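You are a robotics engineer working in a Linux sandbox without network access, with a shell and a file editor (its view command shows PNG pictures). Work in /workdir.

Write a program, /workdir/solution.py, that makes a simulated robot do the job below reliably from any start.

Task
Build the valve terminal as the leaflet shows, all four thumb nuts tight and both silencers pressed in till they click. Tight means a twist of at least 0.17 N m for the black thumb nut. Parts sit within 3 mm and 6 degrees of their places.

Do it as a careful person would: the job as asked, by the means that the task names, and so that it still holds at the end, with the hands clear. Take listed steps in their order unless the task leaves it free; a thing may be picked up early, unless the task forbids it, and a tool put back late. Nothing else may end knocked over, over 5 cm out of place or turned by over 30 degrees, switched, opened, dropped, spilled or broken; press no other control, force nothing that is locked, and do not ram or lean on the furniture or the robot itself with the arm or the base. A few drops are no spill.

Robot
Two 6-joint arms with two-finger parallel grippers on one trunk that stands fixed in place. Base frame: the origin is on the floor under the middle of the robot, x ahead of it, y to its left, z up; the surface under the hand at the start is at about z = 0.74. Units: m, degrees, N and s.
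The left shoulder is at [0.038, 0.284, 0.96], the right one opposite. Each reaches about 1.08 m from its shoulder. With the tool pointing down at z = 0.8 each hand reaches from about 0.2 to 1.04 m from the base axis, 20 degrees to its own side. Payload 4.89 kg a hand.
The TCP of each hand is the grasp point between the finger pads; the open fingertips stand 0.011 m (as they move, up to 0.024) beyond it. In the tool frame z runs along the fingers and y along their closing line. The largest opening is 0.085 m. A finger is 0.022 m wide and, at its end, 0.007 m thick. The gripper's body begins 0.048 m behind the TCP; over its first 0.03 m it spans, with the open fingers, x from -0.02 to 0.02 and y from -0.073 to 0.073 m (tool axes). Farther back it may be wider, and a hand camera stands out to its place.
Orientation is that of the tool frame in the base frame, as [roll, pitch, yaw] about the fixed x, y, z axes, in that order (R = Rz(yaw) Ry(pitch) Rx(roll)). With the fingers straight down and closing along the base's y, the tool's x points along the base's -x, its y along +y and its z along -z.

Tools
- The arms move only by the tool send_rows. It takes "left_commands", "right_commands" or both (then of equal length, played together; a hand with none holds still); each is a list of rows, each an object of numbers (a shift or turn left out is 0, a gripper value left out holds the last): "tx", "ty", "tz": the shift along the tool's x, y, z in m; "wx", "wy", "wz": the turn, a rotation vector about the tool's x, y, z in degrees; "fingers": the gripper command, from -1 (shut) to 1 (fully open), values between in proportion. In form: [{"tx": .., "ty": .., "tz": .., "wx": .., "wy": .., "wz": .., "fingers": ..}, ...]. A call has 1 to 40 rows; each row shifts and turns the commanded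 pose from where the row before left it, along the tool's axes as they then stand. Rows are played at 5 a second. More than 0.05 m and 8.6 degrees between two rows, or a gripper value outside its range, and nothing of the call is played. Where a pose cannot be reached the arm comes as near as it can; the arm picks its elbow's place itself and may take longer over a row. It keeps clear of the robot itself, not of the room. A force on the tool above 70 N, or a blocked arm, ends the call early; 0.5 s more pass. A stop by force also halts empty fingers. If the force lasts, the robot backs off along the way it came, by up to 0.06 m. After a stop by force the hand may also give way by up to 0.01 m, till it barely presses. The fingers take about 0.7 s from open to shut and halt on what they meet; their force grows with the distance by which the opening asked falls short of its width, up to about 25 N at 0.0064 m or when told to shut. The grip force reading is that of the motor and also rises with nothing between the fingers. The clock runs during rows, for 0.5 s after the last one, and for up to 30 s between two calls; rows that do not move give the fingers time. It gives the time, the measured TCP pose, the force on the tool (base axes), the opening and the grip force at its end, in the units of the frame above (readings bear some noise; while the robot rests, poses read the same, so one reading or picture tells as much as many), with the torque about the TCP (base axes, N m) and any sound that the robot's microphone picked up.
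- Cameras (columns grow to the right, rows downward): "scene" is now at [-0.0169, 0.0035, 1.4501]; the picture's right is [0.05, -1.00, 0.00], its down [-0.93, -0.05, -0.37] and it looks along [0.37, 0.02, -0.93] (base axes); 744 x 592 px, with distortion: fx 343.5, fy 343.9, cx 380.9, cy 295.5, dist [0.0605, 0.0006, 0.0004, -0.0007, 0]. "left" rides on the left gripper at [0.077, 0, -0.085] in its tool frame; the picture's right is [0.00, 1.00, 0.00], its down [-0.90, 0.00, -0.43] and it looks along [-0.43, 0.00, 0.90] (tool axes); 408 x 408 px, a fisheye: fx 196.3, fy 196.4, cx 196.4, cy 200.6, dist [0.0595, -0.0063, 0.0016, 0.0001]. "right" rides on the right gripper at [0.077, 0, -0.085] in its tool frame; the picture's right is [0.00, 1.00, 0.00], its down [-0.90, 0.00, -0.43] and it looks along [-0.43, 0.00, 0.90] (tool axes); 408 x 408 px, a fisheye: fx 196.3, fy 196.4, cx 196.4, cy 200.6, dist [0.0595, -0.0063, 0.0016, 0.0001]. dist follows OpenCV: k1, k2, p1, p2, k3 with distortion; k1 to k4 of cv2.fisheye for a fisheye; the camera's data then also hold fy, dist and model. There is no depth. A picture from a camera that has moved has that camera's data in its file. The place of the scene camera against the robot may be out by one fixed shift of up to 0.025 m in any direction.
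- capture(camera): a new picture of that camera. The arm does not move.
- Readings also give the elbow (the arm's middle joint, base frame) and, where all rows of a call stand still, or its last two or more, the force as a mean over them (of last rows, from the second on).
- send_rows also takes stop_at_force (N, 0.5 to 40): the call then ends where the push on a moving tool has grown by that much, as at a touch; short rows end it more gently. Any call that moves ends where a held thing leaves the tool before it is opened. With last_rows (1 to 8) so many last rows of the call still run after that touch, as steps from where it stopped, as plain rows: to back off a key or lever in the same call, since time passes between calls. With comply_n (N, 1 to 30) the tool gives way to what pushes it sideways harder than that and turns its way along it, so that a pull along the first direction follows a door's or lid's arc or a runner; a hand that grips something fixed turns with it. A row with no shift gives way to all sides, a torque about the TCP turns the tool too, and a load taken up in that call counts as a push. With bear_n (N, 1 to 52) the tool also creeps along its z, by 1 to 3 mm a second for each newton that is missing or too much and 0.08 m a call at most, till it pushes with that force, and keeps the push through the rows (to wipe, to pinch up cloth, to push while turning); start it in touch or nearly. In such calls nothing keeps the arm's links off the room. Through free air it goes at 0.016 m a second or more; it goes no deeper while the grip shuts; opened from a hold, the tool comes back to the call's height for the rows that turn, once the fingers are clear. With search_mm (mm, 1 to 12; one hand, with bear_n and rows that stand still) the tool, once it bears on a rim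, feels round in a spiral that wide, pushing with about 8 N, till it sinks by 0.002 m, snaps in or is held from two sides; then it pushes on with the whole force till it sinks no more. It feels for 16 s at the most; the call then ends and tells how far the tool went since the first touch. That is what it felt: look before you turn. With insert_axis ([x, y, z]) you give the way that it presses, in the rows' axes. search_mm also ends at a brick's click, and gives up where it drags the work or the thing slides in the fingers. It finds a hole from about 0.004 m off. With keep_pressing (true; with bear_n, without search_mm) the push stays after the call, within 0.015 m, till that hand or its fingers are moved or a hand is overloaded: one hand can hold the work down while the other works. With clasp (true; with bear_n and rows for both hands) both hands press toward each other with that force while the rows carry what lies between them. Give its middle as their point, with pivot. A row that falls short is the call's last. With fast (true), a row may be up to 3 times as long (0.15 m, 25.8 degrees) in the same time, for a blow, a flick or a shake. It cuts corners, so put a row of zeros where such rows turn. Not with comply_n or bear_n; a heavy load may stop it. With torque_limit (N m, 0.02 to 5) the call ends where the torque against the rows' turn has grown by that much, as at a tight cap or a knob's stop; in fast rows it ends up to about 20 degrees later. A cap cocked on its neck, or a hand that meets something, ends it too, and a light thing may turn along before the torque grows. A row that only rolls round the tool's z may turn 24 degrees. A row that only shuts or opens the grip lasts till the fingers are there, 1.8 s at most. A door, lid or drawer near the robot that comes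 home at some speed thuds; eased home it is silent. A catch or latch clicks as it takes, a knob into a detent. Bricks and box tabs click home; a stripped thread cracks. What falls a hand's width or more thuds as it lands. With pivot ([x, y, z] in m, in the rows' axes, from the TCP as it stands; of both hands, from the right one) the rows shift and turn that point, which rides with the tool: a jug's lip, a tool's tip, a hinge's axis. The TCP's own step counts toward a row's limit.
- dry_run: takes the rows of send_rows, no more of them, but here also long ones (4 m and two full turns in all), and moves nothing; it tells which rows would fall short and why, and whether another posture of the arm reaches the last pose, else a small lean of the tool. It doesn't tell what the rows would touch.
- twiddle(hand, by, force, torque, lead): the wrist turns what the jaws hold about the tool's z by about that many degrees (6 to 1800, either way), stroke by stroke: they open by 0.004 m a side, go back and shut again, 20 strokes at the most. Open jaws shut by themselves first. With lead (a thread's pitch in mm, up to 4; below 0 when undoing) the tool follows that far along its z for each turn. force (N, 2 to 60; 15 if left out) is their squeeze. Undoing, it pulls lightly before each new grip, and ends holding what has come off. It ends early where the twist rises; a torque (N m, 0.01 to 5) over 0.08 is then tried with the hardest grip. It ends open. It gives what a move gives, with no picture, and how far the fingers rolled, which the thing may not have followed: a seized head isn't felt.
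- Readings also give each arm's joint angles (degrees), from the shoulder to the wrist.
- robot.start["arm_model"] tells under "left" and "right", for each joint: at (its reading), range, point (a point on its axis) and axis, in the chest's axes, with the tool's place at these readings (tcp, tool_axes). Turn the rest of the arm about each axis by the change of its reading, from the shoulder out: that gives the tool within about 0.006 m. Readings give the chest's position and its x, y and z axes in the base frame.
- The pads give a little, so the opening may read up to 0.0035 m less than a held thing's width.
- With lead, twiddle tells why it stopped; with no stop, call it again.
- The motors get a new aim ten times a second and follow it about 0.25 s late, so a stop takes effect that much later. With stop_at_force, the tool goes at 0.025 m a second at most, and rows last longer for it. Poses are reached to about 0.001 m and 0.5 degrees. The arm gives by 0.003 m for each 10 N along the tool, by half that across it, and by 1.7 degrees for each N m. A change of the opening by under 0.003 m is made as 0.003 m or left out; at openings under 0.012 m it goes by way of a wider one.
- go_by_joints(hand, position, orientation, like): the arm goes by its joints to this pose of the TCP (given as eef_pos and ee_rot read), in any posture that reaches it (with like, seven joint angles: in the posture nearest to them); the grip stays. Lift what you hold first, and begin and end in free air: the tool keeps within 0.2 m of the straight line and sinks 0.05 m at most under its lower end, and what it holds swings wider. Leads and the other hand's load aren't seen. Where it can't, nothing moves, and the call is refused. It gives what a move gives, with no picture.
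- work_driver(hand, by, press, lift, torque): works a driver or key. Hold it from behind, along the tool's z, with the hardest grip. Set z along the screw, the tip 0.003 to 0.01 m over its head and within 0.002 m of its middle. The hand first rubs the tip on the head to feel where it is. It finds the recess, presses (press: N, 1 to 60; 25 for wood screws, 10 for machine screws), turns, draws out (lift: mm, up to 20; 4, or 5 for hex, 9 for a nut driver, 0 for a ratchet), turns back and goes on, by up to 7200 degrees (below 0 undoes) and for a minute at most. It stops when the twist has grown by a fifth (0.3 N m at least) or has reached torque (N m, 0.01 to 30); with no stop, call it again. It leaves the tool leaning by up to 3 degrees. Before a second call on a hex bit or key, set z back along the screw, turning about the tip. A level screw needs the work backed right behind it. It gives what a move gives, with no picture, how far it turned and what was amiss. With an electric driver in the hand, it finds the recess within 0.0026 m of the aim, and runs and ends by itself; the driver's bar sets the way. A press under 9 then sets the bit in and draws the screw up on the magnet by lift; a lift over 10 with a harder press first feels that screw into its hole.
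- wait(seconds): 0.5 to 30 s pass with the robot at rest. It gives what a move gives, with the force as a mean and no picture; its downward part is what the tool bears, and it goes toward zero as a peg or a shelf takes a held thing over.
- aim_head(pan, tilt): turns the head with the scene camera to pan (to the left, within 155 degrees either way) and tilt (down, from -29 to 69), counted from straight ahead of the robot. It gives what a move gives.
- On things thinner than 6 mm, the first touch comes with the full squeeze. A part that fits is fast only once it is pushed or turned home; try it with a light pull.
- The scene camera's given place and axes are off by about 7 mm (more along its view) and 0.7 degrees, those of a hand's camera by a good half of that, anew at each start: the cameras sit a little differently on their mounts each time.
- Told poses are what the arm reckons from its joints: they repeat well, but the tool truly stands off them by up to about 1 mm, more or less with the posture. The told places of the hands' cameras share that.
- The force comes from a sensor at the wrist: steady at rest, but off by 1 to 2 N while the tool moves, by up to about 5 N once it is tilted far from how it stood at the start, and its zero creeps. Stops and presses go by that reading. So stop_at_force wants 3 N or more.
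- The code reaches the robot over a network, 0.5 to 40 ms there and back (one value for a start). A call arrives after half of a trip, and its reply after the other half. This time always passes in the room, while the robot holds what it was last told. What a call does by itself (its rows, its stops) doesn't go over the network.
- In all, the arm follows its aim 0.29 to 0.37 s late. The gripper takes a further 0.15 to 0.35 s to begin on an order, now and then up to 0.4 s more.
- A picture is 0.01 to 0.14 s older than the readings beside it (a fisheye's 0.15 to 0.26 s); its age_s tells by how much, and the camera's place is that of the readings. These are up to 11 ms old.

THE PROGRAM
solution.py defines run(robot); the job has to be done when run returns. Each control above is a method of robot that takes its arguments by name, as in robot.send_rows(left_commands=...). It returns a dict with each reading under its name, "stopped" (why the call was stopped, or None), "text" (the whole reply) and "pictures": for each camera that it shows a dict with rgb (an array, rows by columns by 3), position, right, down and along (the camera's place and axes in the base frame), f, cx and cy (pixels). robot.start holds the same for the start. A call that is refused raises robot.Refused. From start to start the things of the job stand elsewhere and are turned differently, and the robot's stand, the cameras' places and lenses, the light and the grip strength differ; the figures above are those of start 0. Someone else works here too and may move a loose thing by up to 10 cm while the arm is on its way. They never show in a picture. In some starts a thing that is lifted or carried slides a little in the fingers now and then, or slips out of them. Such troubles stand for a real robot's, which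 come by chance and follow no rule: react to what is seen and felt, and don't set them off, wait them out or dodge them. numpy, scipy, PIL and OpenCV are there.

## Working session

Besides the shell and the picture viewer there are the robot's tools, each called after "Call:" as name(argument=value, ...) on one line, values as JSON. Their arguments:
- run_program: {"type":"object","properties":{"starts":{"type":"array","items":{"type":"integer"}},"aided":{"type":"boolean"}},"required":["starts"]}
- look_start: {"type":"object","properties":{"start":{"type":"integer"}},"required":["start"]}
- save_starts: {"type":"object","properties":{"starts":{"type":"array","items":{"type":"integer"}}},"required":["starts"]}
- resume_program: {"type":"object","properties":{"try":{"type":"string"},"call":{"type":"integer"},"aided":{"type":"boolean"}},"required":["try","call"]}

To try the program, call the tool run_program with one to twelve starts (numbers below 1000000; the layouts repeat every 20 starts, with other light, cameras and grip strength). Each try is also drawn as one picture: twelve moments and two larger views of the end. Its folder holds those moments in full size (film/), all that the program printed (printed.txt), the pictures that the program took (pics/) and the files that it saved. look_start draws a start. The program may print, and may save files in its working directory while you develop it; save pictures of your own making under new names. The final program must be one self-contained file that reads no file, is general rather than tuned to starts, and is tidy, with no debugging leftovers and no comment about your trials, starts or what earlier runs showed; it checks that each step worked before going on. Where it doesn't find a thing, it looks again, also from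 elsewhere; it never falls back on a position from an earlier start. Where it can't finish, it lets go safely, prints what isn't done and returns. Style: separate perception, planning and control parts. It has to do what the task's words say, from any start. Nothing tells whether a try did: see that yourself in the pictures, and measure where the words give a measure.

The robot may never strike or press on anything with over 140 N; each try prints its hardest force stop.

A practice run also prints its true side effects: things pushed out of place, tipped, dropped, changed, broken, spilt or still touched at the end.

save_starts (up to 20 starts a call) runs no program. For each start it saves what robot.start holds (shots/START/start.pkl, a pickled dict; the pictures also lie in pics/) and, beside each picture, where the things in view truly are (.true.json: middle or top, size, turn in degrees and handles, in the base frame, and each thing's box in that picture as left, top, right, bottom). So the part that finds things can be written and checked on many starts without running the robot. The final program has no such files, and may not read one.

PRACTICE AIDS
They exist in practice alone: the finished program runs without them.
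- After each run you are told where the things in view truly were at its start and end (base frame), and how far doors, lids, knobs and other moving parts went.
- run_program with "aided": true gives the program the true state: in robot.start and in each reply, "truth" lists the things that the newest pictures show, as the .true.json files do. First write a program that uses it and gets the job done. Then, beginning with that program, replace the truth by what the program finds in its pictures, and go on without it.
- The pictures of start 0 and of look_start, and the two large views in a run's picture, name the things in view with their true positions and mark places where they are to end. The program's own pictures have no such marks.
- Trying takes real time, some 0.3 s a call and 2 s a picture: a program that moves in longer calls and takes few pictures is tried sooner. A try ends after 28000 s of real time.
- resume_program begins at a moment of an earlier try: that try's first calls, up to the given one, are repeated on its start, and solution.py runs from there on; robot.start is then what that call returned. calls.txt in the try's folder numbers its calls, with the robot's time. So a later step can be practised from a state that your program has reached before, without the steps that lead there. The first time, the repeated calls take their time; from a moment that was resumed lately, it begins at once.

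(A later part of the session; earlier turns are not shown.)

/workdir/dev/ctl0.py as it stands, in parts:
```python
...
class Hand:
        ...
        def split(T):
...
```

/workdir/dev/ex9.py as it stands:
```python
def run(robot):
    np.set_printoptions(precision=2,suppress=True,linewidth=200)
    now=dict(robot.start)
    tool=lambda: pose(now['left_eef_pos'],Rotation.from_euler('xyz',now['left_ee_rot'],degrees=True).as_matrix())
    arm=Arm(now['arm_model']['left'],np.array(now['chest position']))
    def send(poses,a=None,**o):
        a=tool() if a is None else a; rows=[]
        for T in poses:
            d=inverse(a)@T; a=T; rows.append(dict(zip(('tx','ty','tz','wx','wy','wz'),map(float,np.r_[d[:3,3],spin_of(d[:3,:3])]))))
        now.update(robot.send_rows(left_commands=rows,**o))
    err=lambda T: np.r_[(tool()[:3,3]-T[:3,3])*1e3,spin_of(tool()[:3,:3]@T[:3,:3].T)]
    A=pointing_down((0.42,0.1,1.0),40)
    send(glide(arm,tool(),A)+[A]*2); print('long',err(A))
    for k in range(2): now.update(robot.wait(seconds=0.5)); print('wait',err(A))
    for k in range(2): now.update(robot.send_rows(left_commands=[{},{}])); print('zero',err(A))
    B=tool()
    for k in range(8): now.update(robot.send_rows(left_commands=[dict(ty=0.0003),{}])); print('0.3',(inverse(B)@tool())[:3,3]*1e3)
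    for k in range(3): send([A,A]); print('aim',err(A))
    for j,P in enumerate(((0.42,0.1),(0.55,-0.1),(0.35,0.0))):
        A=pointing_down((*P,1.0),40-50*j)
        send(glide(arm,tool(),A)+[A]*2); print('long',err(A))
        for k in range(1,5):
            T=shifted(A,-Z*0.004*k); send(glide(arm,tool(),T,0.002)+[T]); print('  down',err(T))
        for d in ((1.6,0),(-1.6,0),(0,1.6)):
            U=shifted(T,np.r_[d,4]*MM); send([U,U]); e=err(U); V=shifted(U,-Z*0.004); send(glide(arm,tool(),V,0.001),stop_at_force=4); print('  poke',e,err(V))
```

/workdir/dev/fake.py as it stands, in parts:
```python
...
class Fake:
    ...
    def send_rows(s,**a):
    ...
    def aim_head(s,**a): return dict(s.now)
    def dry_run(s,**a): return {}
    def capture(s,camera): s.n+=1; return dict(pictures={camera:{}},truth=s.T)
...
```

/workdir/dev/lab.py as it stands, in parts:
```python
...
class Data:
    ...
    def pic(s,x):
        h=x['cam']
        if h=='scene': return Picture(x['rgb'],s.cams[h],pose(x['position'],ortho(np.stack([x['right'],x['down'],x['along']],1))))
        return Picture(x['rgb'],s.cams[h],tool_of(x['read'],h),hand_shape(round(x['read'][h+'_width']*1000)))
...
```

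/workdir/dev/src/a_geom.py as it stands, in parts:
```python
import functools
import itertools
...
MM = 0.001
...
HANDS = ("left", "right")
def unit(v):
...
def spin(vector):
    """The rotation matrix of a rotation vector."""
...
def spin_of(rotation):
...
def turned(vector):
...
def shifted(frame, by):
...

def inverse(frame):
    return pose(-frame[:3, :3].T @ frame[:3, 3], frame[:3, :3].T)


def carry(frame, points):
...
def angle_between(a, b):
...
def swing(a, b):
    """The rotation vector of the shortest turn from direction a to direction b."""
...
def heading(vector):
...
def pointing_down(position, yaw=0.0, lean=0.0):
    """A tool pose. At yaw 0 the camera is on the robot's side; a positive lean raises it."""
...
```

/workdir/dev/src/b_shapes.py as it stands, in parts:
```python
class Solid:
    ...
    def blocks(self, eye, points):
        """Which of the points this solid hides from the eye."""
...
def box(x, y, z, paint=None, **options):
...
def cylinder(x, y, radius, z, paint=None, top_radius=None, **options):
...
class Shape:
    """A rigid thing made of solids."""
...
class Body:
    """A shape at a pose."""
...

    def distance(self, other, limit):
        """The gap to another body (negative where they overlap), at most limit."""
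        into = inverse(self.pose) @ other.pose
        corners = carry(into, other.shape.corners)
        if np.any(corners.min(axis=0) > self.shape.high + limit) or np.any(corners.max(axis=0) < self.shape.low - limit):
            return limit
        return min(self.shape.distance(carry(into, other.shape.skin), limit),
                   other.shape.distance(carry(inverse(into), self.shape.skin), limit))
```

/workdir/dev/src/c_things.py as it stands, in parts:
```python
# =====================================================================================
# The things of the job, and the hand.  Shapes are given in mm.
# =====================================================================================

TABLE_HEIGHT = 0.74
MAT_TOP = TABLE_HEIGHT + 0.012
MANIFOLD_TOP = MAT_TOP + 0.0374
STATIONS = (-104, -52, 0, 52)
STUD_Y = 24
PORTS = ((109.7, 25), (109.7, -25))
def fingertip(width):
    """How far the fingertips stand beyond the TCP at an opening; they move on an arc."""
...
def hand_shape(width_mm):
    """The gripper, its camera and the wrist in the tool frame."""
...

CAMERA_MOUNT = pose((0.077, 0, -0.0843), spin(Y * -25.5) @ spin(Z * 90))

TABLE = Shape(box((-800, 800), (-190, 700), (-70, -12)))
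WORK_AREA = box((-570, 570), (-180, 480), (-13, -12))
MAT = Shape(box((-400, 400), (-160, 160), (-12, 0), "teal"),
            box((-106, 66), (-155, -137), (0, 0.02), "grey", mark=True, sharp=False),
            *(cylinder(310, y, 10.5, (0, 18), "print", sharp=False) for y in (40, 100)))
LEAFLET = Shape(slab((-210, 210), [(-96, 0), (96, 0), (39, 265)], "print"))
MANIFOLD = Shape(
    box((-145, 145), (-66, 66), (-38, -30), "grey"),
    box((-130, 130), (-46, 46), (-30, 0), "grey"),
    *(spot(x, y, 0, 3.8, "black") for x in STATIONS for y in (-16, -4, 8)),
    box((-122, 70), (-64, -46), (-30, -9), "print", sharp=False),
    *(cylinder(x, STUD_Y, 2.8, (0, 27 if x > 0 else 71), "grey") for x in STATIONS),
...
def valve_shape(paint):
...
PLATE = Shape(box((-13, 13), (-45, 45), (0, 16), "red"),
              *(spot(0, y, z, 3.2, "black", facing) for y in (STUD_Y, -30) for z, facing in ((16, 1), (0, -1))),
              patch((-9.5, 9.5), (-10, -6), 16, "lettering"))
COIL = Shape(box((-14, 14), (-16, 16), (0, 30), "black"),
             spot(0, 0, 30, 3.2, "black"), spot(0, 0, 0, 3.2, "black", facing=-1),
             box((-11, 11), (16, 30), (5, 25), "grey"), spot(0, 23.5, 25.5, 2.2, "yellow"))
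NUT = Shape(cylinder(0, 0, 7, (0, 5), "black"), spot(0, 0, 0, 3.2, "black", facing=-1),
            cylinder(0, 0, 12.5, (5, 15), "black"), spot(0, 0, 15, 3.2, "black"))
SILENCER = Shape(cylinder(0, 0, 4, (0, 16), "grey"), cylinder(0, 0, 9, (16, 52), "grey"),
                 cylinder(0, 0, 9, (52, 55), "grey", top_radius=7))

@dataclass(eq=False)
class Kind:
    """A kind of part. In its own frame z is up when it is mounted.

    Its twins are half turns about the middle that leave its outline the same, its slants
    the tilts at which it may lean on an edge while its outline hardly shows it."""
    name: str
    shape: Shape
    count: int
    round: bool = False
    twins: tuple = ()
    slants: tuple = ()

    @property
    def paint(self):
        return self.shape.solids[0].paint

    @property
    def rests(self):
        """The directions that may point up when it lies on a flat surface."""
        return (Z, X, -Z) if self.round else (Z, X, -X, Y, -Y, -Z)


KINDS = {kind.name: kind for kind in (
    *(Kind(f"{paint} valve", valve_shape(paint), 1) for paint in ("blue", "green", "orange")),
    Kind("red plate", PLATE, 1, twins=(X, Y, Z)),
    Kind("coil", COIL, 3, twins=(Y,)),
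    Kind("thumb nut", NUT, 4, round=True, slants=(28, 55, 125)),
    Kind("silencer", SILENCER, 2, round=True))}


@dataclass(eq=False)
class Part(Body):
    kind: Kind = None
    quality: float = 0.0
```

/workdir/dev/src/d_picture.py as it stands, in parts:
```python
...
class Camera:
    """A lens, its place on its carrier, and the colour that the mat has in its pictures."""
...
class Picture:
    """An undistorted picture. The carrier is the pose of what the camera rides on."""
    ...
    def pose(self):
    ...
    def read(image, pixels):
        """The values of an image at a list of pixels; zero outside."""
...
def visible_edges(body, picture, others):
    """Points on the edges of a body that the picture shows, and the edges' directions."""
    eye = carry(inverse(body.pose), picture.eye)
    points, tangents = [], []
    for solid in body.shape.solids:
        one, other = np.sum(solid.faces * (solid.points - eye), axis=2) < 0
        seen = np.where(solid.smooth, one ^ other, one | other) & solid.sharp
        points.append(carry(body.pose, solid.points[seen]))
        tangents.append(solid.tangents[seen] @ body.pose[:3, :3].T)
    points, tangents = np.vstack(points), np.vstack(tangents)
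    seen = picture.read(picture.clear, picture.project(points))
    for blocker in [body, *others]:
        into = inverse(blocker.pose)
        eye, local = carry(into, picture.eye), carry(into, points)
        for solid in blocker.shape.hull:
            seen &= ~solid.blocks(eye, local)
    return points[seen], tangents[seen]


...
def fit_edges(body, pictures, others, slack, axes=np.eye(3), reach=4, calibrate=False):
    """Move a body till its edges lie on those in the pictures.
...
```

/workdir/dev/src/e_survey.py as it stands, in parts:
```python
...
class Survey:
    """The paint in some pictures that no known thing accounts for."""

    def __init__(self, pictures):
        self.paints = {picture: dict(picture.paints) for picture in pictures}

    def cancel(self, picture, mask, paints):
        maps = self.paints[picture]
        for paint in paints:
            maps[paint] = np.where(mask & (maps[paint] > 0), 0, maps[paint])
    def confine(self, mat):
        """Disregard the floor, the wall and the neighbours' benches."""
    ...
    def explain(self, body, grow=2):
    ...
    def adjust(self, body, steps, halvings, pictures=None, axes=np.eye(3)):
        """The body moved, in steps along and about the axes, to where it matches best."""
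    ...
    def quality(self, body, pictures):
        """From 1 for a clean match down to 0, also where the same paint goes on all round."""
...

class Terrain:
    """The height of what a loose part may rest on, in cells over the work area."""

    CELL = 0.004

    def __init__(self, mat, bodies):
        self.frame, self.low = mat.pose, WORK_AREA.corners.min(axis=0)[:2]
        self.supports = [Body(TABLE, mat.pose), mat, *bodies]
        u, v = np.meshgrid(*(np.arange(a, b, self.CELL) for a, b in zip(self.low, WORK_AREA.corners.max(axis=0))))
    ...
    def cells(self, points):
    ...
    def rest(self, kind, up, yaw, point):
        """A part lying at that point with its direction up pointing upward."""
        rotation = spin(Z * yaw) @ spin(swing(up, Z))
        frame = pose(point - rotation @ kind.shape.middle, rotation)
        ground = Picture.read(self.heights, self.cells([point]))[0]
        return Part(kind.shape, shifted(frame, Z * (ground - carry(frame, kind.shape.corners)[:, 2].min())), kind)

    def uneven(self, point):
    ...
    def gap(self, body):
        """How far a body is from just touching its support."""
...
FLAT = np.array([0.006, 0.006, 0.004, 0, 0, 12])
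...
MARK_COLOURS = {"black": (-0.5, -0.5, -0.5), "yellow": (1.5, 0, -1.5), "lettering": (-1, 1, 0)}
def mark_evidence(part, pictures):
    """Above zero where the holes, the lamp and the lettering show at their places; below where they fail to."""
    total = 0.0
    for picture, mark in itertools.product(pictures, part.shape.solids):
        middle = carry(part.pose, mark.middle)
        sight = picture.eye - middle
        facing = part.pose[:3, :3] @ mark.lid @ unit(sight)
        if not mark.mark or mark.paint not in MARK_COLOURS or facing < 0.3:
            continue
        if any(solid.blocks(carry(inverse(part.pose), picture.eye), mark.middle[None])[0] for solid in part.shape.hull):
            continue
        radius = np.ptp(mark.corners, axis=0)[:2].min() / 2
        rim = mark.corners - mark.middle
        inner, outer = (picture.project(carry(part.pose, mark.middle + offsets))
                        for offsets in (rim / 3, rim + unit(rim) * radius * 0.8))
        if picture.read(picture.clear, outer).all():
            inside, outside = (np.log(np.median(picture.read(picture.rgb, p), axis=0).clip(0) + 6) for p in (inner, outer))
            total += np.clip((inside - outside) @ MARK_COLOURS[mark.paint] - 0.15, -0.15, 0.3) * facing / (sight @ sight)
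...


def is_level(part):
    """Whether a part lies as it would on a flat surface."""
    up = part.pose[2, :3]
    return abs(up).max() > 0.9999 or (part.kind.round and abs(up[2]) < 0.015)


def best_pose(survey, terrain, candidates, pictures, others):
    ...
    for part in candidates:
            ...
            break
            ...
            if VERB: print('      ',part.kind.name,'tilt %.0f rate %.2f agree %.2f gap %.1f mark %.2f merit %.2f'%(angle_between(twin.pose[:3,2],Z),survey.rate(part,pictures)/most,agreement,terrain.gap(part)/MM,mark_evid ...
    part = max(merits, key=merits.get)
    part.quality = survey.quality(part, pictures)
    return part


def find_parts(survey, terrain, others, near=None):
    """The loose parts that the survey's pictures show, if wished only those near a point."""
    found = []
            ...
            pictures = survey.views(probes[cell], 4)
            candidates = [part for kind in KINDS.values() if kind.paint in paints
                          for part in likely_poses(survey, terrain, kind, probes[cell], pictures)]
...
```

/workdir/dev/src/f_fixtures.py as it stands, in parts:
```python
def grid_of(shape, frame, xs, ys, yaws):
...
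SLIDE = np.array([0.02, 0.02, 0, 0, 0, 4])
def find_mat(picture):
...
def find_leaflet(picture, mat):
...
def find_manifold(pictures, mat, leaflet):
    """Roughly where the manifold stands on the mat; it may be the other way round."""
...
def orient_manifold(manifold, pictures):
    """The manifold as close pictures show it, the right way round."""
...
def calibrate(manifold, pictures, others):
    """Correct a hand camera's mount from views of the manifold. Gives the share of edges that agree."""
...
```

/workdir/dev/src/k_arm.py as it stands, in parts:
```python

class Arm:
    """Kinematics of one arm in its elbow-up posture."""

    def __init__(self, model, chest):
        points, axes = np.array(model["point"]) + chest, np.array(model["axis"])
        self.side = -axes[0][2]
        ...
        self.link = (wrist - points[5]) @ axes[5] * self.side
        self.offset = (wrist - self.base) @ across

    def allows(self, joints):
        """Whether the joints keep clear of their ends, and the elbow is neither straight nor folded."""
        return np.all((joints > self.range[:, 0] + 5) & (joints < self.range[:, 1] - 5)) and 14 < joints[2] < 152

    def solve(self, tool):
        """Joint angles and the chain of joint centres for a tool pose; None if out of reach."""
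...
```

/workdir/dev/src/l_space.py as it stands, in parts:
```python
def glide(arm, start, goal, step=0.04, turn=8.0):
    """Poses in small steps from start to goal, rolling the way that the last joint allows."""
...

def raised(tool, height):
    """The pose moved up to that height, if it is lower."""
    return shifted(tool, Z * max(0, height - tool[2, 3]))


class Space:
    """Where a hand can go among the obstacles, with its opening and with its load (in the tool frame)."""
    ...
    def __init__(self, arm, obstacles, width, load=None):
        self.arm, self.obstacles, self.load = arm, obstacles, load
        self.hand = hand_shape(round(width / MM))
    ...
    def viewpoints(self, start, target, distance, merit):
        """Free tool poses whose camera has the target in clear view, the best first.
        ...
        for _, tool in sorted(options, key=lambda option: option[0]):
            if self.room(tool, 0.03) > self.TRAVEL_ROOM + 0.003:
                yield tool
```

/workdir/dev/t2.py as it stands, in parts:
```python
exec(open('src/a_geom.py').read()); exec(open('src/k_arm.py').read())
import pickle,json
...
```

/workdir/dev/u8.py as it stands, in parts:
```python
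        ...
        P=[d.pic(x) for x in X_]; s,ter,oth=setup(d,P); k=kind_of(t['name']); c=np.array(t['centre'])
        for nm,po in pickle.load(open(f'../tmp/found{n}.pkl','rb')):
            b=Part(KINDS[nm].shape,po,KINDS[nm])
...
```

View /workdir/tmp/a.png

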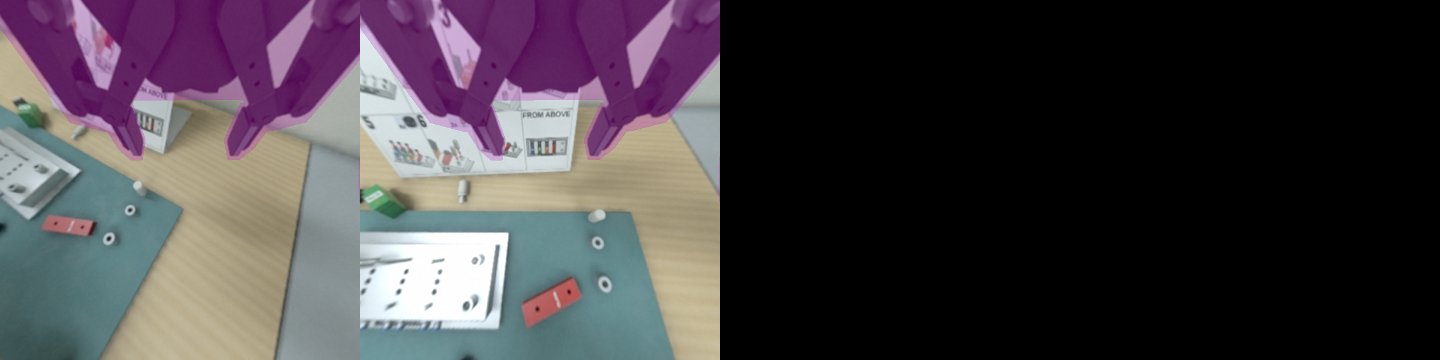

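```bash
cd /workdir/dev/src; python - <<'E'
import re
s=open('c_things.py').read()
i=s.index('@dataclass(eq=False)\nclass Kind')
s=s[:i]+'''@dataclass(eq=False)
class Kind:
    """A kind of part. In its own frame z is up when it is mounted."""
    name: str
    shape: Shape
    pinches: tuple  # closing axis, width, spot between the pads, and how far past it the fingertips may go
    stands: tuple  # the directions that may point up when it is set down on the mat
    round: bool = False
    twins: tuple = ()  # axes of half turns that leave its outline the same
    slants: tuple = ()  # tilts at which it may lean on an edge while its outline hardly shows it
    slot_lean: float = 1  # how far the hand may lean while mounting it

    @property
    def paint(self):
        return self.shape.solids[0].paint

    @property
    def rests(self):
        """The directions that may point up when it is found on a flat surface."""
        return (Z, X, -Z) if self.round else (Z, X, -X, Y, -Y, -Z)


UPRIGHT, ON_END, ON_SIDE = ((0, 0, 1),), ((0, 1, 0), (0, -1, 0)), ((1, 0, 0), (-1, 0, 0))
VALVES = [Kind(f"{paint} valve", valve_shape(paint), stands=UPRIGHT + ON_END + ON_SIDE,
               pinches=((X, 26, (0, 0, 20), (10, 5)), (X, 26, (0, -16, 22), (10, 5)), (X, 26, (0, 16, 16), (8, 4)),
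                        (Z, 44, (0, -10, 22), (9, 4, 1))))
          for paint in ("blue", "green", "orange")]
RED_PLATE = Kind("red plate", PLATE, stands=UPRIGHT + ON_END + ON_SIDE, twins=(X, Y, Z),
                 pinches=(*((X, 26, (0, y, 9), (5, 3, 1, -1.5)) for y in (0, -16, 16)), (Z, 16, (0, 0, 8), (9, 4, 1))))
SOLENOID = Kind("coil", COIL, stands=UPRIGHT + ON_END[:1] + ON_SIDE, twins=(Y,),
                pinches=((X, 28, (0, 0, 18), (8, 4, 0)), (Y, 46, (0, 7, 15), (8, 4, 0)), (Z, 30, (0, 0, 15), (8, 4))))
THUMB_NUT = Kind("thumb nut", NUT, stands=UPRIGHT + ON_END, round=True, slants=(28, 55, 125),
                 pinches=((X, 25, (0, 0, 10), (6, 3, 0)), (Z, 15, (0, 0, 7.5), (6, 3))))
MUFFLER = Kind("silencer", SILENCER, stands=ON_END, round=True, slot_lean=62,
               pinches=((X, 18, (0, 0, 38), (6, 3, -1.5)),))
KINDS = (*VALVES, RED_PLATE, SOLENOID, THUMB_NUT, MUFFLER)


@dataclass(eq=False)
class Part(Body):
    kind: Kind = None
    quality: float = 0.0


@dataclass(eq=False)
class Slot:
    """A part's place on the manifold, in mm.

    The part meets its stud or port at the height entry above that place, and stays at the
    height rest until it is screwed or pressed home."""
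    name: str
    kind: Kind
    place: tuple
    entry: float
    rest: float = 0.0


LEAFLET_STEPS = (
    *(Slot(valve.name, valve, (x, 0, 0), 71 * MM) for valve, x in zip(VALVES, STATIONS)),
    Slot("red plate", RED_PLATE, (STATIONS[3], 0, 0), 27 * MM),
    *(Slot(f"coil on the {valve.name}", SOLENOID, (x, STUD_Y, 30), 41 * MM) for valve, x in zip(VALVES, STATIONS)),
    Slot("thumb nut on the red plate", THUMB_NUT, (STATIONS[3], STUD_Y, 16), 11 * MM, 5.7 * MM),
    *(Slot(f"thumb nut on the {valve.name}", THUMB_NUT, (x, STUD_Y, 60), 11 * MM, 5.7 * MM)
      for valve, x in zip(VALVES, STATIONS)),
    *(Slot(f"silencer {number}", MUFFLER, (*port, 2), 16 * MM, 2.7 * MM) for number, port in enumerate(PORTS, 1)))
'''
open('c_things.py','w').write(s)
s=open('e_survey.py').read()
s=s.replace('for kind in KINDS.values() if','for kind in KINDS if')
s=re.sub(r"\n +if VERB: print.*","",s)
open('e_survey.py','w').write(s)
E
cat > g_bench.py <<'E'


class Bench:
    """What is known of the things on the table."""

    def __init__(self, picture, mat):
        self.mat = mat
        self.leaflet = find_leaflet(picture, mat)
        self.manifold = find_manifold([picture], mat, self.leaflet)
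        self.loose = []
        self.filled = {}  # for each slot with a part in it, how high that stands above its place

    def seat(self, slot, height=0.0):
        return self.manifold.pose @ pose(np.array(slot.place) * MM + Z * height)

    @property
    def mounted(self):
        return [Body(slot.kind.shape, self.seat(slot, height)) for slot, height in self.filled.items()]

    @property
    def terrain(self):
        return Terrain(self.mat, [self.manifold, *self.mounted])

    def obstacles(self, without=None):
        return [Body(TABLE, self.mat.pose), self.mat, self.leaflet, self.manifold, *self.mounted,
                *(part for part in self.loose if part is not without)]

    def spares(self, kind):
        """The loose parts of a kind, and how many more there must be somewhere."""
        needed = sum(slot.kind is kind and slot not in self.filled for slot in LEAFLET_STEPS)
        parts = sorted((part for part in self.loose if part.kind is kind), key=lambda part: -part.quality)[:needed]
        return parts, needed - len(parts)

    def survey(self, pictures):
        """A survey of the pictures in which all that is not loose is accounted for."""
        survey = Survey(pictures)
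        survey.confine(self.mat)
        for body in (self.mat, self.leaflet, self.manifold, *self.mounted):
            survey.explain(body, grow=3)
        return survey

    def refine_furniture(self, pictures):
        survey = Survey(pictures)
        self.mat = survey.adjust(self.mat, SLIDE / 2, 4)
        survey.confine(self.mat)
        survey.explain(self.manifold)
        self.leaflet = survey.adjust(self.leaflet, SLIDE / 2, 3)

    def track_manifold(self, pictures, others=()):
        """Follow the manifold in close pictures. Tells whether it is about where it was."""
        trial = replace(self.manifold)
        slack = [0.002, 0.002, 2e-5, 0.02, 0.02, 0.7]
        if fit_edges(trial, pictures, [*self.mounted, *others], slack, reach=3) < 0.4:
            return False
        self.manifold.pose = trial.pose
        return True

    def regain_manifold(self, pictures):
        """Find the manifold after it has been moved."""
        steps = np.arange(-0.12, 0.13, 0.03)
        self.manifold = Survey(pictures).place(grid_of(MANIFOLD, self.manifold.pose, steps, steps, (-25, 0, 25)), SLIDE, 4)
        return self.track_manifold(pictures)

    def update_parts(self, pictures, near=None):
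        """Drop the parts that are gone, add new ones, and measure anew what lies at the point near."""
        survey = self.survey(pictures)

        def remains(part):
            views = survey.views(part.middle, 4)
            if near is not None and np.linalg.norm(part.middle - near) < 0.02:
                return False
            return len(views) < 2 or survey.quality(part, views) > -0.3

        self.loose = [part for part in self.loose if remains(part)]
        for part in self.loose:
            survey.explain(part)
        for part in find_parts(survey, self.terrain, [self.manifold, *self.mounted, *self.loose], near):
            self.loose = [other for other in self.loose if part.distance(other, MM) > -0.004] + [part]

    def confirm(self, part, pictures):
        """Whether the last of the pictures still shows the part at its place; if so, that is refined."""
        if self.survey(pictures[-1:]).quality(part, pictures[-1:]) < 0.15:
            return False
        tilt = 0.05 if is_level(part) else 2
        others = [self.manifold, *self.mounted, *(other for other in self.loose if other is not part)]
        fit_edges(part, pictures, others, [0.002, 0.002, 0.001, tilt, tilt, 2], reach=3)
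        return True

    def misfit(self, slot, pictures):
        """By what distance and angle the pictures show a part off its place in a slot."""
        survey, part = Survey(pictures), Body(slot.kind.shape, self.seat(slot))
        part = survey.place([part.moved(Z * height) for height in np.arange(0, slot.entry, 0.005)], FLAT / 2, 2)
        fit_edges(part, pictures, [self.manifold, *self.mounted], [0.001, 0.001, 0.003, 0.5, 0.5, 3], reach=3)
        return gap(part.pose, self.seat(slot)) if survey.quality(part, pictures) > 0.15 else (np.inf, 0)


def measure_load(load, picture):
    """The pose of a held part in the tool frame, where it may have slid between the pads."""
    tool = picture.carrier
    part, axes = Body(load.shape, tool @ load.pose), tool[:3, :3]
    slid = Survey([picture]).adjust(part, np.array([0.003, 0, 0.003, 0, 6, 0]), 2, axes=axes)
    moved = gap(slid.pose, part.pose)
    if moved[0] > 0.004 or moved[1] > 8:
        part = slid
    fit_edges(part, [picture], [], [0.001, 5e-5, 0.0002, 0.05, 0.4, 0.05], axes, reach=4)
    return inverse(tool) @ part.pose
E
python - <<'E'
s=open('k_arm.py').read()
s=s.replace('''

class Arm:
    """Kinematics of one arm in its elbow-up posture."""
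''','''

# =====================================================================================
# Planning
# =====================================================================================

class Arm:
    """Kinematics of one arm in its elbow-up posture. The other arm is taken to be parked."""
''')
s=s.replace('''        self.offset = (wrist - self.base) @ across
''','''        self.offset = (wrist - self.base) @ across
        self.park = pointing_down((0.38, 0.36 * self.side, 1.42))
        self.surroundings = [Body(ARM_COLUMN, pose(self.base * (1, side, 1))) for side in (1, -1)]
        self.surroundings.append(Body(PARKED_ARM, pose(self.park[:3, 3] * (1, -1, 1))))
''')
s=s.replace('''        return np.all((joints > self.range[:, 0] + 5) & (joints < self.range[:, 1] - 5)) and 14 < joints[2] < 152
''','''        return np.all((joints > self.range[:, 0] + 5) & (joints < self.range[:, 1] - 5)) and 14 < joints[2] < 149

    def strain(self, tool):
        """How awkward a tool pose is: about 0 for an easy one, infinite where it is out of reach."""
        solution = self.solve(tool)
        if not solution or not self.allows(solution[0]):
            return np.inf
        inward, _, elbow, _, _, roll = solution[0]
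        return ((lean_of(tool) / 45) ** 2 + abs(roll) / 400 + max(0, inward - 35) / 50
                + max(0, elbow - 130, 45 - elbow) / 25)
''')
open('k_arm.py','w').write(s)
s=open('a_geom.py').read()
s=s.replace('''def inverse(frame):''','''def raised(frame, height):
    """The pose moved up to that height, if it is lower."""
    return shifted(frame, Z * max(0, height - frame[2, 3]))


def inverse(frame):''')
s=s.rstrip('\n')+'''


def backed(tool, distance):
    """A tool pose drawn back along its fingers."""
    return shifted(tool, -tool[:3, 2] * distance)


def lean_of(tool):
    return angle_between(tool[:3, 2], -Z)

'''
open('a_geom.py','w').write(s)
s=open('c_things.py').read()
s=s.replace('''spin(Z * 90))

TABLE =''','''spin(Z * 90))
ARM_COLUMN = Shape(cylinder(0, 0, 85, (-260, 140)))
PARKED_ARM = Shape(box((-450, 100), (-130, 130), (-60, 300)))

TABLE =''')
open('c_things.py','w').write(s)
s=open('l_space.py').read()
s=s.replace('''def raised(tool, height):
    """The pose moved up to that height, if it is lower."""
    return shifted(tool, Z * max(0, height - tool[2, 3]))


''','')
s=s.replace('self.arm, self.obstacles, self.load = arm, obstacles, load','self.arm, self.obstacles, self.load = arm, obstacles + arm.surroundings, load')
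s=s.replace('''            if self.room(tool, 0.03) > self.TRAVEL_ROOM + 0.003:
                yield tool
''','''            eye = carry(tool, CAMERA_MOUNT[:3, 3])
            if self.room(tool, 0.03) > self.TRAVEL_ROOM + 0.003 and not any(
                    body.hides(eye, target + unit(eye - target) * 0.012) for body in self.obstacles):
                yield tool
''')
open('l_space.py','w').write('\n'+s.rstrip('\n')+'\n')
s=open('b_shapes.py').read()
s=s.replace('''    def distance(self, other, limit):
        """The gap to another''','''    def hides(self, eye, points):
        """Which of the points this body hides from the eye."""
        into = inverse(self.pose)
        eye, points = carry(into, eye), carry(into, np.atleast_2d(points))
        return np.any([solid.blocks(eye, points) for solid in self.shape.hull], axis=0)

    def distance(self, other, limit):
        """The gap to another''')
open('b_shapes.py','w').write(s)
s=open('d_picture.py').read()
s=s.replace('''        into = inverse(blocker.pose)
        eye, local = carry(into, picture.eye), carry(into, points)
        for solid in blocker.shape.hull:
            seen &= ~solid.blocks(eye, local)
''','''        seen &= ~blocker.hides(picture.eye, points)
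''')
open('d_picture.py','w').write(s)
s=open('e_survey.py').read()
s=s.replace('''        if not mark.mark or mark.paint not in MARK_COLOURS or facing < 0.3:
            continue
        if any(solid.blocks(carry(inverse(part.pose), picture.eye), mark.middle[None])[0] for solid in part.shape.hull):
            continue
''','''        if not mark.mark or mark.paint not in MARK_COLOURS or facing < 0.3 or part.hides(picture.eye, middle):
            continue
''')
open('e_survey.py','w').write(s)
E
cat > m_grasps.py <<'E'


STAND_OFF = 0.065
STEEPEST = 62
FINGER_ROOM = 0.0015
SPREAD_TO_TAKE, SPREAD_TO_LET_GO = 0.012, 0.008


@dataclass(eq=False)
class Grasp:
    """The tool's pose in a part's frame, and the directions that may point up when the part is set down so."""
    pose: np.ndarray
    width: float
    cost: float
    stands: list


@functools.lru_cache(maxsize=None)
def grasps_of(kind):
    part, grasps = Body(kind.shape, pose()), []
    for rank, (axis, width, point, depths) in enumerate(kind.pinches):
        for angle, side, depth in itertools.product(range(0, 360, 15), (1, -1), depths):
            along = spin(axis * angle) @ np.roll(axis, 1)
            tool = pose(np.array(point) * MM + along * (depth * MM - fingertip(width * MM)),
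                        np.c_[np.cross(side * axis, along), side * axis, along])
            if Body(hand_shape(width + 3), tool).distance(part, MM) < 0:
                continue
            for yaw in range(0, 180, 30) if kind.round and not axis[2] else [0]:
                spun = turned(Z * yaw) @ tool
                hand = carry(spun, hand_shape(width).corners)
                stands = [up for up in kind.stands if angle_between(-spun[:3, 2], np.array(up)) < STEEPEST
                          and (hand @ up).min() > (kind.shape.corners @ up).min() + FINGER_ROOM]
                grasps.append(Grasp(spun, width * MM, 0.3 * rank + 0.06 * (depths[0] - depth), stands))
    return grasps


@functools.lru_cache(maxsize=None)
def leads_to_slot(kind, grasp, moves):
    """Whether a part taken with this grasp may be mounted in so many moves, if nothing is in the way."""
    if moves == 1:
        return lean_of(grasp.pose) < kind.slot_lean
    return any(stands_ready(kind, up, moves - 1) for up in grasp.stands)


@functools.lru_cache(maxsize=None)
def stands_ready(kind, up, moves):
    return any(up in grasp.stands and leads_to_slot(kind, grasp, moves) for grasp in grasps_of(kind))


def can_grip(arm, obstacles, tool, width, spread):
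    """Whether the hand can go along its fingers to this pose, shut there, and rise."""
    opened, shut = Space(arm, obstacles, width + spread), Space(arm, obstacles, width)
    return (all(shut.room(shifted(tool, Z * height)) > FINGER_ROOM for height in (0, 0.02, 0.05, 0.09))
            and all(opened.room(backed(tool, distance)) > FINGER_ROOM for distance in (0, 0.02, 0.04, STAND_OFF)))


@dataclass(eq=False)
class Transfer:
    """One arm takes a part with a grasp and brings it to a pose: into its slot if final, else onto the mat."""
    arm: Arm
    grasp: Grasp
    target: np.ndarray
    final: bool


class Planner:
    """Finds ways to bring a part to a slot; it is set down and taken anew where it must be turned or handed on."""

    def __init__(self, bench, part, slot, penalties):
        self.bench, self.part, self.slot, self.penalties = bench, part, slot, penalties
        self.obstacles = bench.obstacles(without=part)

    def transfers(self):
        """First moves that lead to the slot, the best first. A tilted part is first put on level ground."""
        for moves in range(1 if is_level(self.part, 4) else 2, 5):
            yield from self.search(self.part.pose, moves)

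    def search(self, frame, moves):
        kind, options = self.part.kind, []
        for grasp in grasps_of(kind):
            tool = frame @ grasp.pose
            if lean_of(tool) < STEEPEST and leads_to_slot(kind, grasp, moves):
                leans = [lean_of(grasp.pose)] if moves == 1 else [
                    angle_between(-grasp.pose[:3, 2], np.array(up)) for up in self.stands(grasp, moves)]
                cost = grasp.cost + (min(leans) / 45) ** 2
                options += [(cost + arm.strain(tool) + penalty(tool), arm, grasp) for arm, penalty in self.penalties.items()]
        dead_ends = []
        for cost, arm, grasp in sorted(options, key=lambda option: option[0]):
            tool = frame @ grasp.pose
            if np.isinf(cost) or dead_ends.count(arm) >= 6:
                continue
            if not can_grip(arm, self.obstacles, tool, grasp.width, SPREAD_TO_TAKE):
                continue
            if moves == 1:
                targets = self.seats(arm, grasp, tool)
            else:
                targets = (spot for up in self.stands(grasp, moves)
                           for spot in itertools.islice(self.spots(arm, grasp, tool, up), 4)
                           if any(self.search(spot, moves - 1)))
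            for target in itertools.islice(targets, 2):
                yield Transfer(arm, grasp, target, moves == 1)
            dead_ends.append(arm)

    def stands(self, grasp, moves):
        return [up for up in grasp.stands if stands_ready(self.part.kind, up, moves - 1)]

    def reachable(self, arm, grasp, tool, frames):
        """Those of the part's poses at which the hand can let go of it, the easiest first."""
        effort = lambda frame: arm.strain(frame @ grasp.pose) + gap(tool, frame @ grasp.pose)[1] / 300
        return (frame for frame in sorted(frames, key=effort)
                if can_grip(arm, self.obstacles, frame @ grasp.pose, grasp.width, SPREAD_TO_LET_GO))

    def seats(self, arm, grasp, tool):
        yaws = range(0, 360, 15) if self.part.kind.round else [0]
        return self.reachable(arm, grasp, tool, [self.bench.seat(self.slot) @ turned(Z * yaw) for yaw in yaws])

    @functools.cached_property
    def free_points(self):
        """Points on the mat with room round them, the best first."""
        points = carry(self.bench.mat.pose, list(itertools.product(np.arange(-0.34, 0.35, 0.04), np.arange(-0.1, 0.11, 0.04), [0])))
        things = [carry(body.pose, body.shape.skin) for body in self.obstacles[1:]]
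        things = np.vstack([skin[skin[:, 2] > MAT_TOP + 0.003] for skin in things])
        room = np.array([np.linalg.norm((things - point)[:, :2], axis=1).min() for point in points])
        inside = [self.bench.manifold.shape.distance(carry(inverse(self.bench.manifold.pose), [point]), MM) < MM for point in points + Z * 0.01]
        cost = (0.15 * np.linalg.norm(points - self.part.middle, axis=1) - room.clip(0, 0.09)
                + 0.15 * np.linalg.norm(points[:, :2] - (0.5, 0), axis=1))
        return [points[index] for index in np.argsort(cost) if room[index] > 0.035 and not inside[index]]

    def spots(self, arm, grasp, tool, up):
        """Poses on the mat to set the part down in, with the direction up pointing upward."""
        kind, tried = self.part.kind, []
        for point in self.free_points:
            if any(np.linalg.norm(point - other) < 0.07 for other in tried):
                continue
            tried.append(point)
            parts = [lying(kind, np.array(up), yaw, point, MAT_TOP) for yaw in range(0, 360, 30)]
            frames = [part.pose for part in parts
                      if all(part.moved(Z * 0.012).distance(body, 0.02) > 0.01 for body in self.obstacles)]
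            yield from itertools.islice(self.reachable(arm, grasp, tool, frames), 1)


def screwing_range(arm, obstacles, tool, width):
    """The widest range of yaws, from the highest down, through which an upright hand can roll at a place."""
    solution, spaces = arm.solve(tool), [Space(arm, obstacles, width + spread) for spread in (0, SPREAD_TO_LET_GO)]
    if not solution:
        return []
    free = lambda yaw: all(space.room(pointing_down(tool[:3, 3] + Z * height, yaw)) > 0.003
                           for space in spaces for height in (0, 0.03))
    yaws = np.arange(144, -145, -6) - arm.side * solution[0][0]
    return max((list(run) for is_free, run in itertools.groupby(yaws, free) if is_free), key=len, default=[])
E
python - <<'E'
s=open('e_survey.py').read()
s=s.replace('''        rotation = spin(Z * yaw) @ spin(swing(up, Z))
        frame = pose(point - rotation @ kind.shape.middle, rotation)
        ground = Picture.read(self.heights, self.cells([point]))[0]
        return Part(kind.shape, shifted(frame, Z * (ground - carry(frame, kind.shape.corners)[:, 2].min())), kind)
''','''        return lying(kind, up, yaw, point, Picture.read(self.heights, self.cells([point]))[0])
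''')
s=s.replace('''        """A part lying at that point with its direction up pointing upward."""
''','')
s=s.replace('''class Terrain:''','''def lying(kind, up, yaw, point, ground):
    """A part lying at that point with its direction up pointing upward."""
    rotation = spin(Z * yaw) @ spin(swing(up, Z))
    frame = pose(point - rotation @ kind.shape.middle, rotation)
    return Part(kind.shape, shifted(frame, Z * (ground - carry(frame, kind.shape.corners)[:, 2].min())), kind)


class Terrain:''')
s=s.replace('''def is_level(part):
    """Whether a part lies as it would on a flat surface."""
    up = part.pose[2, :3]
    return abs(up).max() > 0.9999 or (part.kind.round and abs(up[2]) < 0.015)
''','''def is_level(part, tolerance=0.8):
    """Whether a part lies as it would on a flat surface."""
    slopes = np.degrees(np.arcsin(abs(part.pose[2, :3]).clip(0, 1)))
    return slopes.max() > 90 - tolerance or (part.kind.round and slopes[2] < tolerance)
''')
s=s.replace('''    part = max(merits, key=merits.get)
''','''    part = max(merits, key=merits.get)
    if part.kind.round:
        part.pose = part.pose @ turned(Z * (heading(part.pose[2, :3]) - 90))
''')
open('e_survey.py','w').write(s)
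E
cat > p_hand.py <<'E'


# =====================================================================================
# Control
# =====================================================================================

class Setback(Exception):
    """A step did not work out as planned."""


@dataclass(eq=False)
class Load(Part):
    """A held part; its pose is in the tool frame."""
    grasp: Grasp = None


class Hand:
    """One arm with its gripper and camera. Its aim is the pose that the arm was last told to take."""

    def __init__(self, robot, name):
        self.robot, self.name, self.reply = robot, name, robot.start
        self.arm = Arm(robot.start["arm_model"][name], np.array(robot.start["chest position"]))
        self.aim, self.load, self.camera, self.snaps = self.tool, None, None, 0

    def reading(self, key):
        return self.reply[f"{self.name}_{key}"]

    @property
    def tool(self):
        return pose(self.reading("eef_pos"), Rotation.from_euler("xyz", self.reading("ee_rot"), degrees=True).as_matrix())

    @property
    def width(self):
        return self.load.grasp.width if self.load else self.reading("width")

    @property
    def twist(self):
        """The torque with which the hand turns something clockwise, with the sensor's offset."""
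        return self.reading("torque")[2]

    def holds(self, width):
        return -0.0045 < self.reading("width") - width < 0.0025 and self.reading("grasp_force") > 2

    def space(self, obstacles):
        return Space(self.arm, obstacles, self.width, self.load)

    def rows(self, poses):
        steps = [inverse(a) @ b for a, b in zip([self.aim, *poses], poses)]
        return [dict(zip(("tx", "ty", "tz", "wx", "wy", "wz"), np.r_[step[:3, 3], spin_of(step[:3, :3])].tolist()))
                for step in steps]

    def path(self, corners, step=0.04, turn=8.0, pause=1):
        poses = []
        for start, corner in zip([self.aim, *corners], corners):
            if max(gap(start, corner) / np.array([1e-5, 0.01])) > 1:
                poses += glide(self.arm, start, corner, step, turn) + [corner] * pause
        return poses or [self.aim]

    def send(self, rows, **options):
        """Play rows. Tells whether the robot stopped them early."""
        self.reply = self.robot.send_rows(**{f"{self.name}_commands": rows}, **options)
        self.snaps += "heard: snap" in self.reply["text"]
        if self.load and not self.holds(self.load.grasp.width):
            name, self.aim, self.load = self.load.kind.name, self.tool, None
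            raise Setback(f"the {name} slipped out of the fingers")
        return bool(self.reply["stopped"])

    def play(self, poses, **options):
        for first in range(0, len(poses), 40):
            batch = poses[first:first + 40]
            stopped = self.send(self.rows(batch), **options)
            self.aim = batch[-1]
            distance, angle = gap(self.aim, self.tool)
            if stopped or distance > 0.02 or angle > 10:
                return True
        return False

    def rest(self):
        """Wait till the arm stands still."""
        for _ in range(5):
            before = self.tool
            self.reply = self.robot.wait(seconds=0.5)
            if max(gap(before, self.tool) / np.array([0.0003, 0.15])) < 1:
                return

    def reaches(self, *corners):
        """Whether the robot can follow a way without meeting itself."""
        rows = self.rows(self.path(corners, step=0.1, turn=25, pause=0))
        return len(rows) <= 40 and "every row" in self.robot.dry_run(**{f"{self.name}_commands": rows})["text"]

    def move(self, *corners):
        """Go through free air, and make sure of having arrived."""
        for way in (corners, corners[-1:], corners[-1:]):
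            stopped = self.play(self.path(way, pause=2))
            if stopped or gap(self.aim, self.tool)[0] > MM:
                self.rest()
            distance, angle = gap(self.aim, self.tool)
            if not stopped and distance < 1.2 * MM and angle < 0.7:
                error = inverse(self.aim) @ self.tool
                self.aim = self.aim @ pose(0.3 * error[:3, 3], spin(0.3 * spin_of(error[:3, :3])))
                return
            self.aim = self.tool
            if stopped:
                break
        if stopped or distance > 3 * MM:
            raise Setback("the arm did not get where it was sent")

    def travel(self, goal, obstacles):
        """Go round the obstacles to a pose. Tells whether there was a way."""
        route = self.space(obstacles).route(self.aim, goal)
        if not route or not self.reaches(*route):
            return False
        self.move(*route)
        return True

    def feel(self, goal, step=MM, force=4):
        """Go straight toward a pose till something is touched. Tells whether that happened."""
        way = unit(goal[:3, 3] - self.aim[:3, 3])
        touched = self.play(self.path([goal], step), stop_at_force=force)
        if touched:
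            self.aim = shifted(goal, way * ((self.tool - goal)[:3, 3] @ way))
        return touched

    def roll(self, angle, per_row=24, advance=0.0, **options):
        """Turn about the fingers' axis, clockwise from above if positive. Gives the angle turned."""
        count, before = int(np.ceil(abs(angle) / per_row)) or 1, self.reading("joint angles")[-1]
        if self.send([{"wz": float(angle / count), "tz": float(advance / count)}] * count + [{}] * 2, **options):
            self.rest()
            self.aim = self.tool
        else:
            self.aim = self.aim @ pose(Z * advance, spin(Z * angle))
        return abs(self.reading("joint angles")[-1] - before)

    def bear(self, force):
        self.send([{}] * 5, bear_n=force)
        self.aim = shifted(self.aim, Z * (self.tool - self.aim)[2, 3])

    def set_opening(self, width):
        self.send([{"fingers": float(2 * width / 0.085 - 1)}])

    def let_go(self, width):
        self.load = None
        self.set_opening(width)

    def withdraw(self, distance=STAND_OFF):
        self.move(backed(self.aim, distance))

    def picture(self):
        self.rest()
        data = self.robot.capture(camera=self.name)["pictures"][self.name]
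        self.camera = self.camera or Camera(data, CAMERA_MOUNT)
        return Picture(data["rgb"], self.camera, self.tool, hand_shape(round(self.width / MM)))
E
cat > q_job.py <<'E'


def spread_views(earlier, slant):
    """A merit for viewpoints: that far off the vertical, and away from the earlier directions."""
    return lambda tool, sight: (min([60] + [angle_between(sight, other) for other in earlier]) / 40
                                - abs(angle_between(sight, Z) - slant) / 40)


class Lookout:
    """Takes the hands where their cameras see what the bench needs to know. One hand works, the other is parked."""

    TRAVEL_WIDTH = 0.04

    def __init__(self, robot):
        self.robot, self.hands = robot, [Hand(robot, name) for name in HANDS]
        self.hand = self.bench = None
        self.sweeps = 0

    def use(self, arm):
        """Make the hand of that arm the working one; with None both are parked."""
        if self.hand and self.hand.arm is not arm:
            middle = pointing_down((0.45, 0.25 * self.hand.arm.side, 1.1))
            obstacles = self.bench.obstacles()
            if not self.hand.travel(self.hand.arm.park, obstacles) and not (
                    self.hand.travel(middle, obstacles) and self.hand.travel(self.hand.arm.park, obstacles)):
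                raise Setback("there is no way to park the arm")
        self.hand = next((hand for hand in self.hands if hand.arm is arm), None)
        return self.hand

    def take_stock(self):
        for hand in self.hands:
            hand.move(raised(hand.aim, 1.15), hand.arm.park)
            hand.set_opening(self.TRAVEL_WIDTH)
        self.look_over_table()
        for hand in self.hands:
            self.use(hand.arm)
            self.calibrate_camera()
        self.sweep()

    def look_over_table(self):
        for pan, tilt in ((0, 55), (0, 65), (25, 55), (-25, 55), (0, 40)):
            self.robot.aim_head(pan=pan, tilt=tilt)
            data = self.robot.capture(camera="scene")["pictures"]["scene"]
            axes = Rotation.from_matrix(np.c_[data["right"], data["down"], data["along"]]).as_matrix()
            picture = Picture(data["rgb"], Camera(data, pose()), pose(data["position"], axes))
            mat = find_mat(picture)
            if mat:
                self.bench = Bench(picture, mat)
                return
        raise Setback("the work mat is nowhere to be seen")

    def look(self, target, distance, merit, more_obstacles=()):
        """A list with one picture of the target from the best viewpoint; empty if none can be reached."""
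        obstacles = self.bench.obstacles() + list(more_obstacles)
        for tool in itertools.islice(self.hand.space(obstacles).viewpoints(self.hand.aim, target, distance, merit), 12):
            if self.hand.travel(tool, obstacles):
                return [self.hand.picture()]
        return []

    def look_round(self, target, distance, count, slant=25, earlier=()):
        """The earlier pictures and so many more of the target, each from another side."""
        pictures = list(earlier)
        for _ in range(count):
            pictures += self.look(target, distance, spread_views([unit(p.eye - target) for p in pictures], slant))
        if len(pictures) < 2:
            raise Setback("the camera cannot get to where it should look from")
        return pictures

    def calibrate_camera(self):
        """Learn how the working hand's camera sits on its mount, and where the manifold stands."""
        bench = self.bench
        doubt = [bench.leaflet.moved(-bench.mat.pose[:3, 1] * 0.05)]
        rolled = lambda yaw: lambda tool, sight: sight[2] - gap(tool, pointing_down(0 * Z, yaw * self.hand.arm.side))[1] / 60
        for distance in (0.28, 0.36, 0.24):
            pictures = self.look(bench.manifold.middle, distance, rolled(0), doubt)
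            if not pictures:
                continue
            bench.manifold = orient_manifold(bench.manifold, pictures)
            middle = carry(bench.manifold.pose, (-0.026, 0, 0))
            for yaw in (-100, -10, 80):
                pictures += self.look(middle, 0.17, rolled(yaw), doubt)
            pictures += self.look(middle, 0.2, lambda tool, sight: -angle_between(sight, Z - 0.6 * X) / 30, doubt)
            self.hand.camera.mount = CAMERA_MOUNT
            if calibrate(bench.manifold, pictures, []) > 0.42:
                bench.refine_furniture(pictures)
                return
            bench.manifold = find_manifold(pictures, bench.mat, bench.leaflet)
        raise Setback("the manifold cannot be made out")

    def sweep(self):
        """Look over the whole work area, each time from other places."""
        across, rows, slant = (((0, 0.21, 0.42), (-0.1, 0.12), 0), ((0.08, 0.28, 0.48), (-0.14, 0.02, 0.22), 25),
                               ((-0.05, 0.14, 0.35, 0.5), (-0.08, 0.1, 0.3), 35))[self.sweeps % 3]
        self.sweeps += 1
        pictures = []
        for hand in sorted(self.hands, key=lambda hand: hand is not self.hand):
            self.use(hand.arm)
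            for number, y in enumerate(rows):
                for x in across[::(-1) ** number]:
                    target = carry(self.bench.mat.pose, (-hand.arm.side * x, y, 0))
                    pictures += self.look(target, 0.27, lambda tool, sight: -abs(angle_between(sight, Z) - slant) / 30
                                          - gap(tool, pointing_down(0 * Z))[1] / (100 + 10 * slant))
        self.bench.refine_furniture(pictures)
        self.bench.update_parts(pictures)

    def search_near(self, point):
        """Look for parts round a point, and make sure of the manifold if that is in view."""
        target = np.r_[point[:2], MAT_TOP + 0.02]
        pictures = self.look_round(target, 0.24, 3)
        if np.linalg.norm(self.bench.manifold.middle - target) < 0.2 and not self.bench.track_manifold(pictures):
            self.bench.regain_manifold(pictures)
        self.bench.update_parts(pictures, target)

    def examine(self, part):
        """The part as close pictures show it, and those pictures."""
        point, pictures = part.middle, []
        for slant in (25, 38):
            pictures = self.look_round(point, 0.17, 2, slant, pictures)
            self.bench.update_parts(pictures, point)
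            found = [other for other in self.bench.loose
                     if other.kind is part.kind and np.linalg.norm(other.middle - point) < 0.02]
            if not found:
                raise Setback(f"the {part.kind.name} is no longer where it was seen")
            if found[0].pose[2, 2] > 0.998 and not self.bench.terrain.uneven(point):
                break
        return found[0], pictures


def ring(radius, count):
    return [spin(Z * angle) @ X * radius for angle in np.linspace(0, 360, count, endpoint=False)]


class Fitter:
    """Builds the terminal, step by step as the leaflet lists them."""

    ATTEMPTS = 14
    CLEAR_OF_STUDS = 0.095
    PROBES = [0 * Z] + ring(1.7 * MM, 6) + ring(3.4 * MM, 12)
    PITCH = MM
    TIGHT = 0.22

    def __init__(self, robot):
        self.robot, self.lookout = robot, Lookout(robot)
        self.done, self.failed_grasps, self.last_handled = [], [], None

    @property
    def bench(self):
        return self.lookout.bench

    @property
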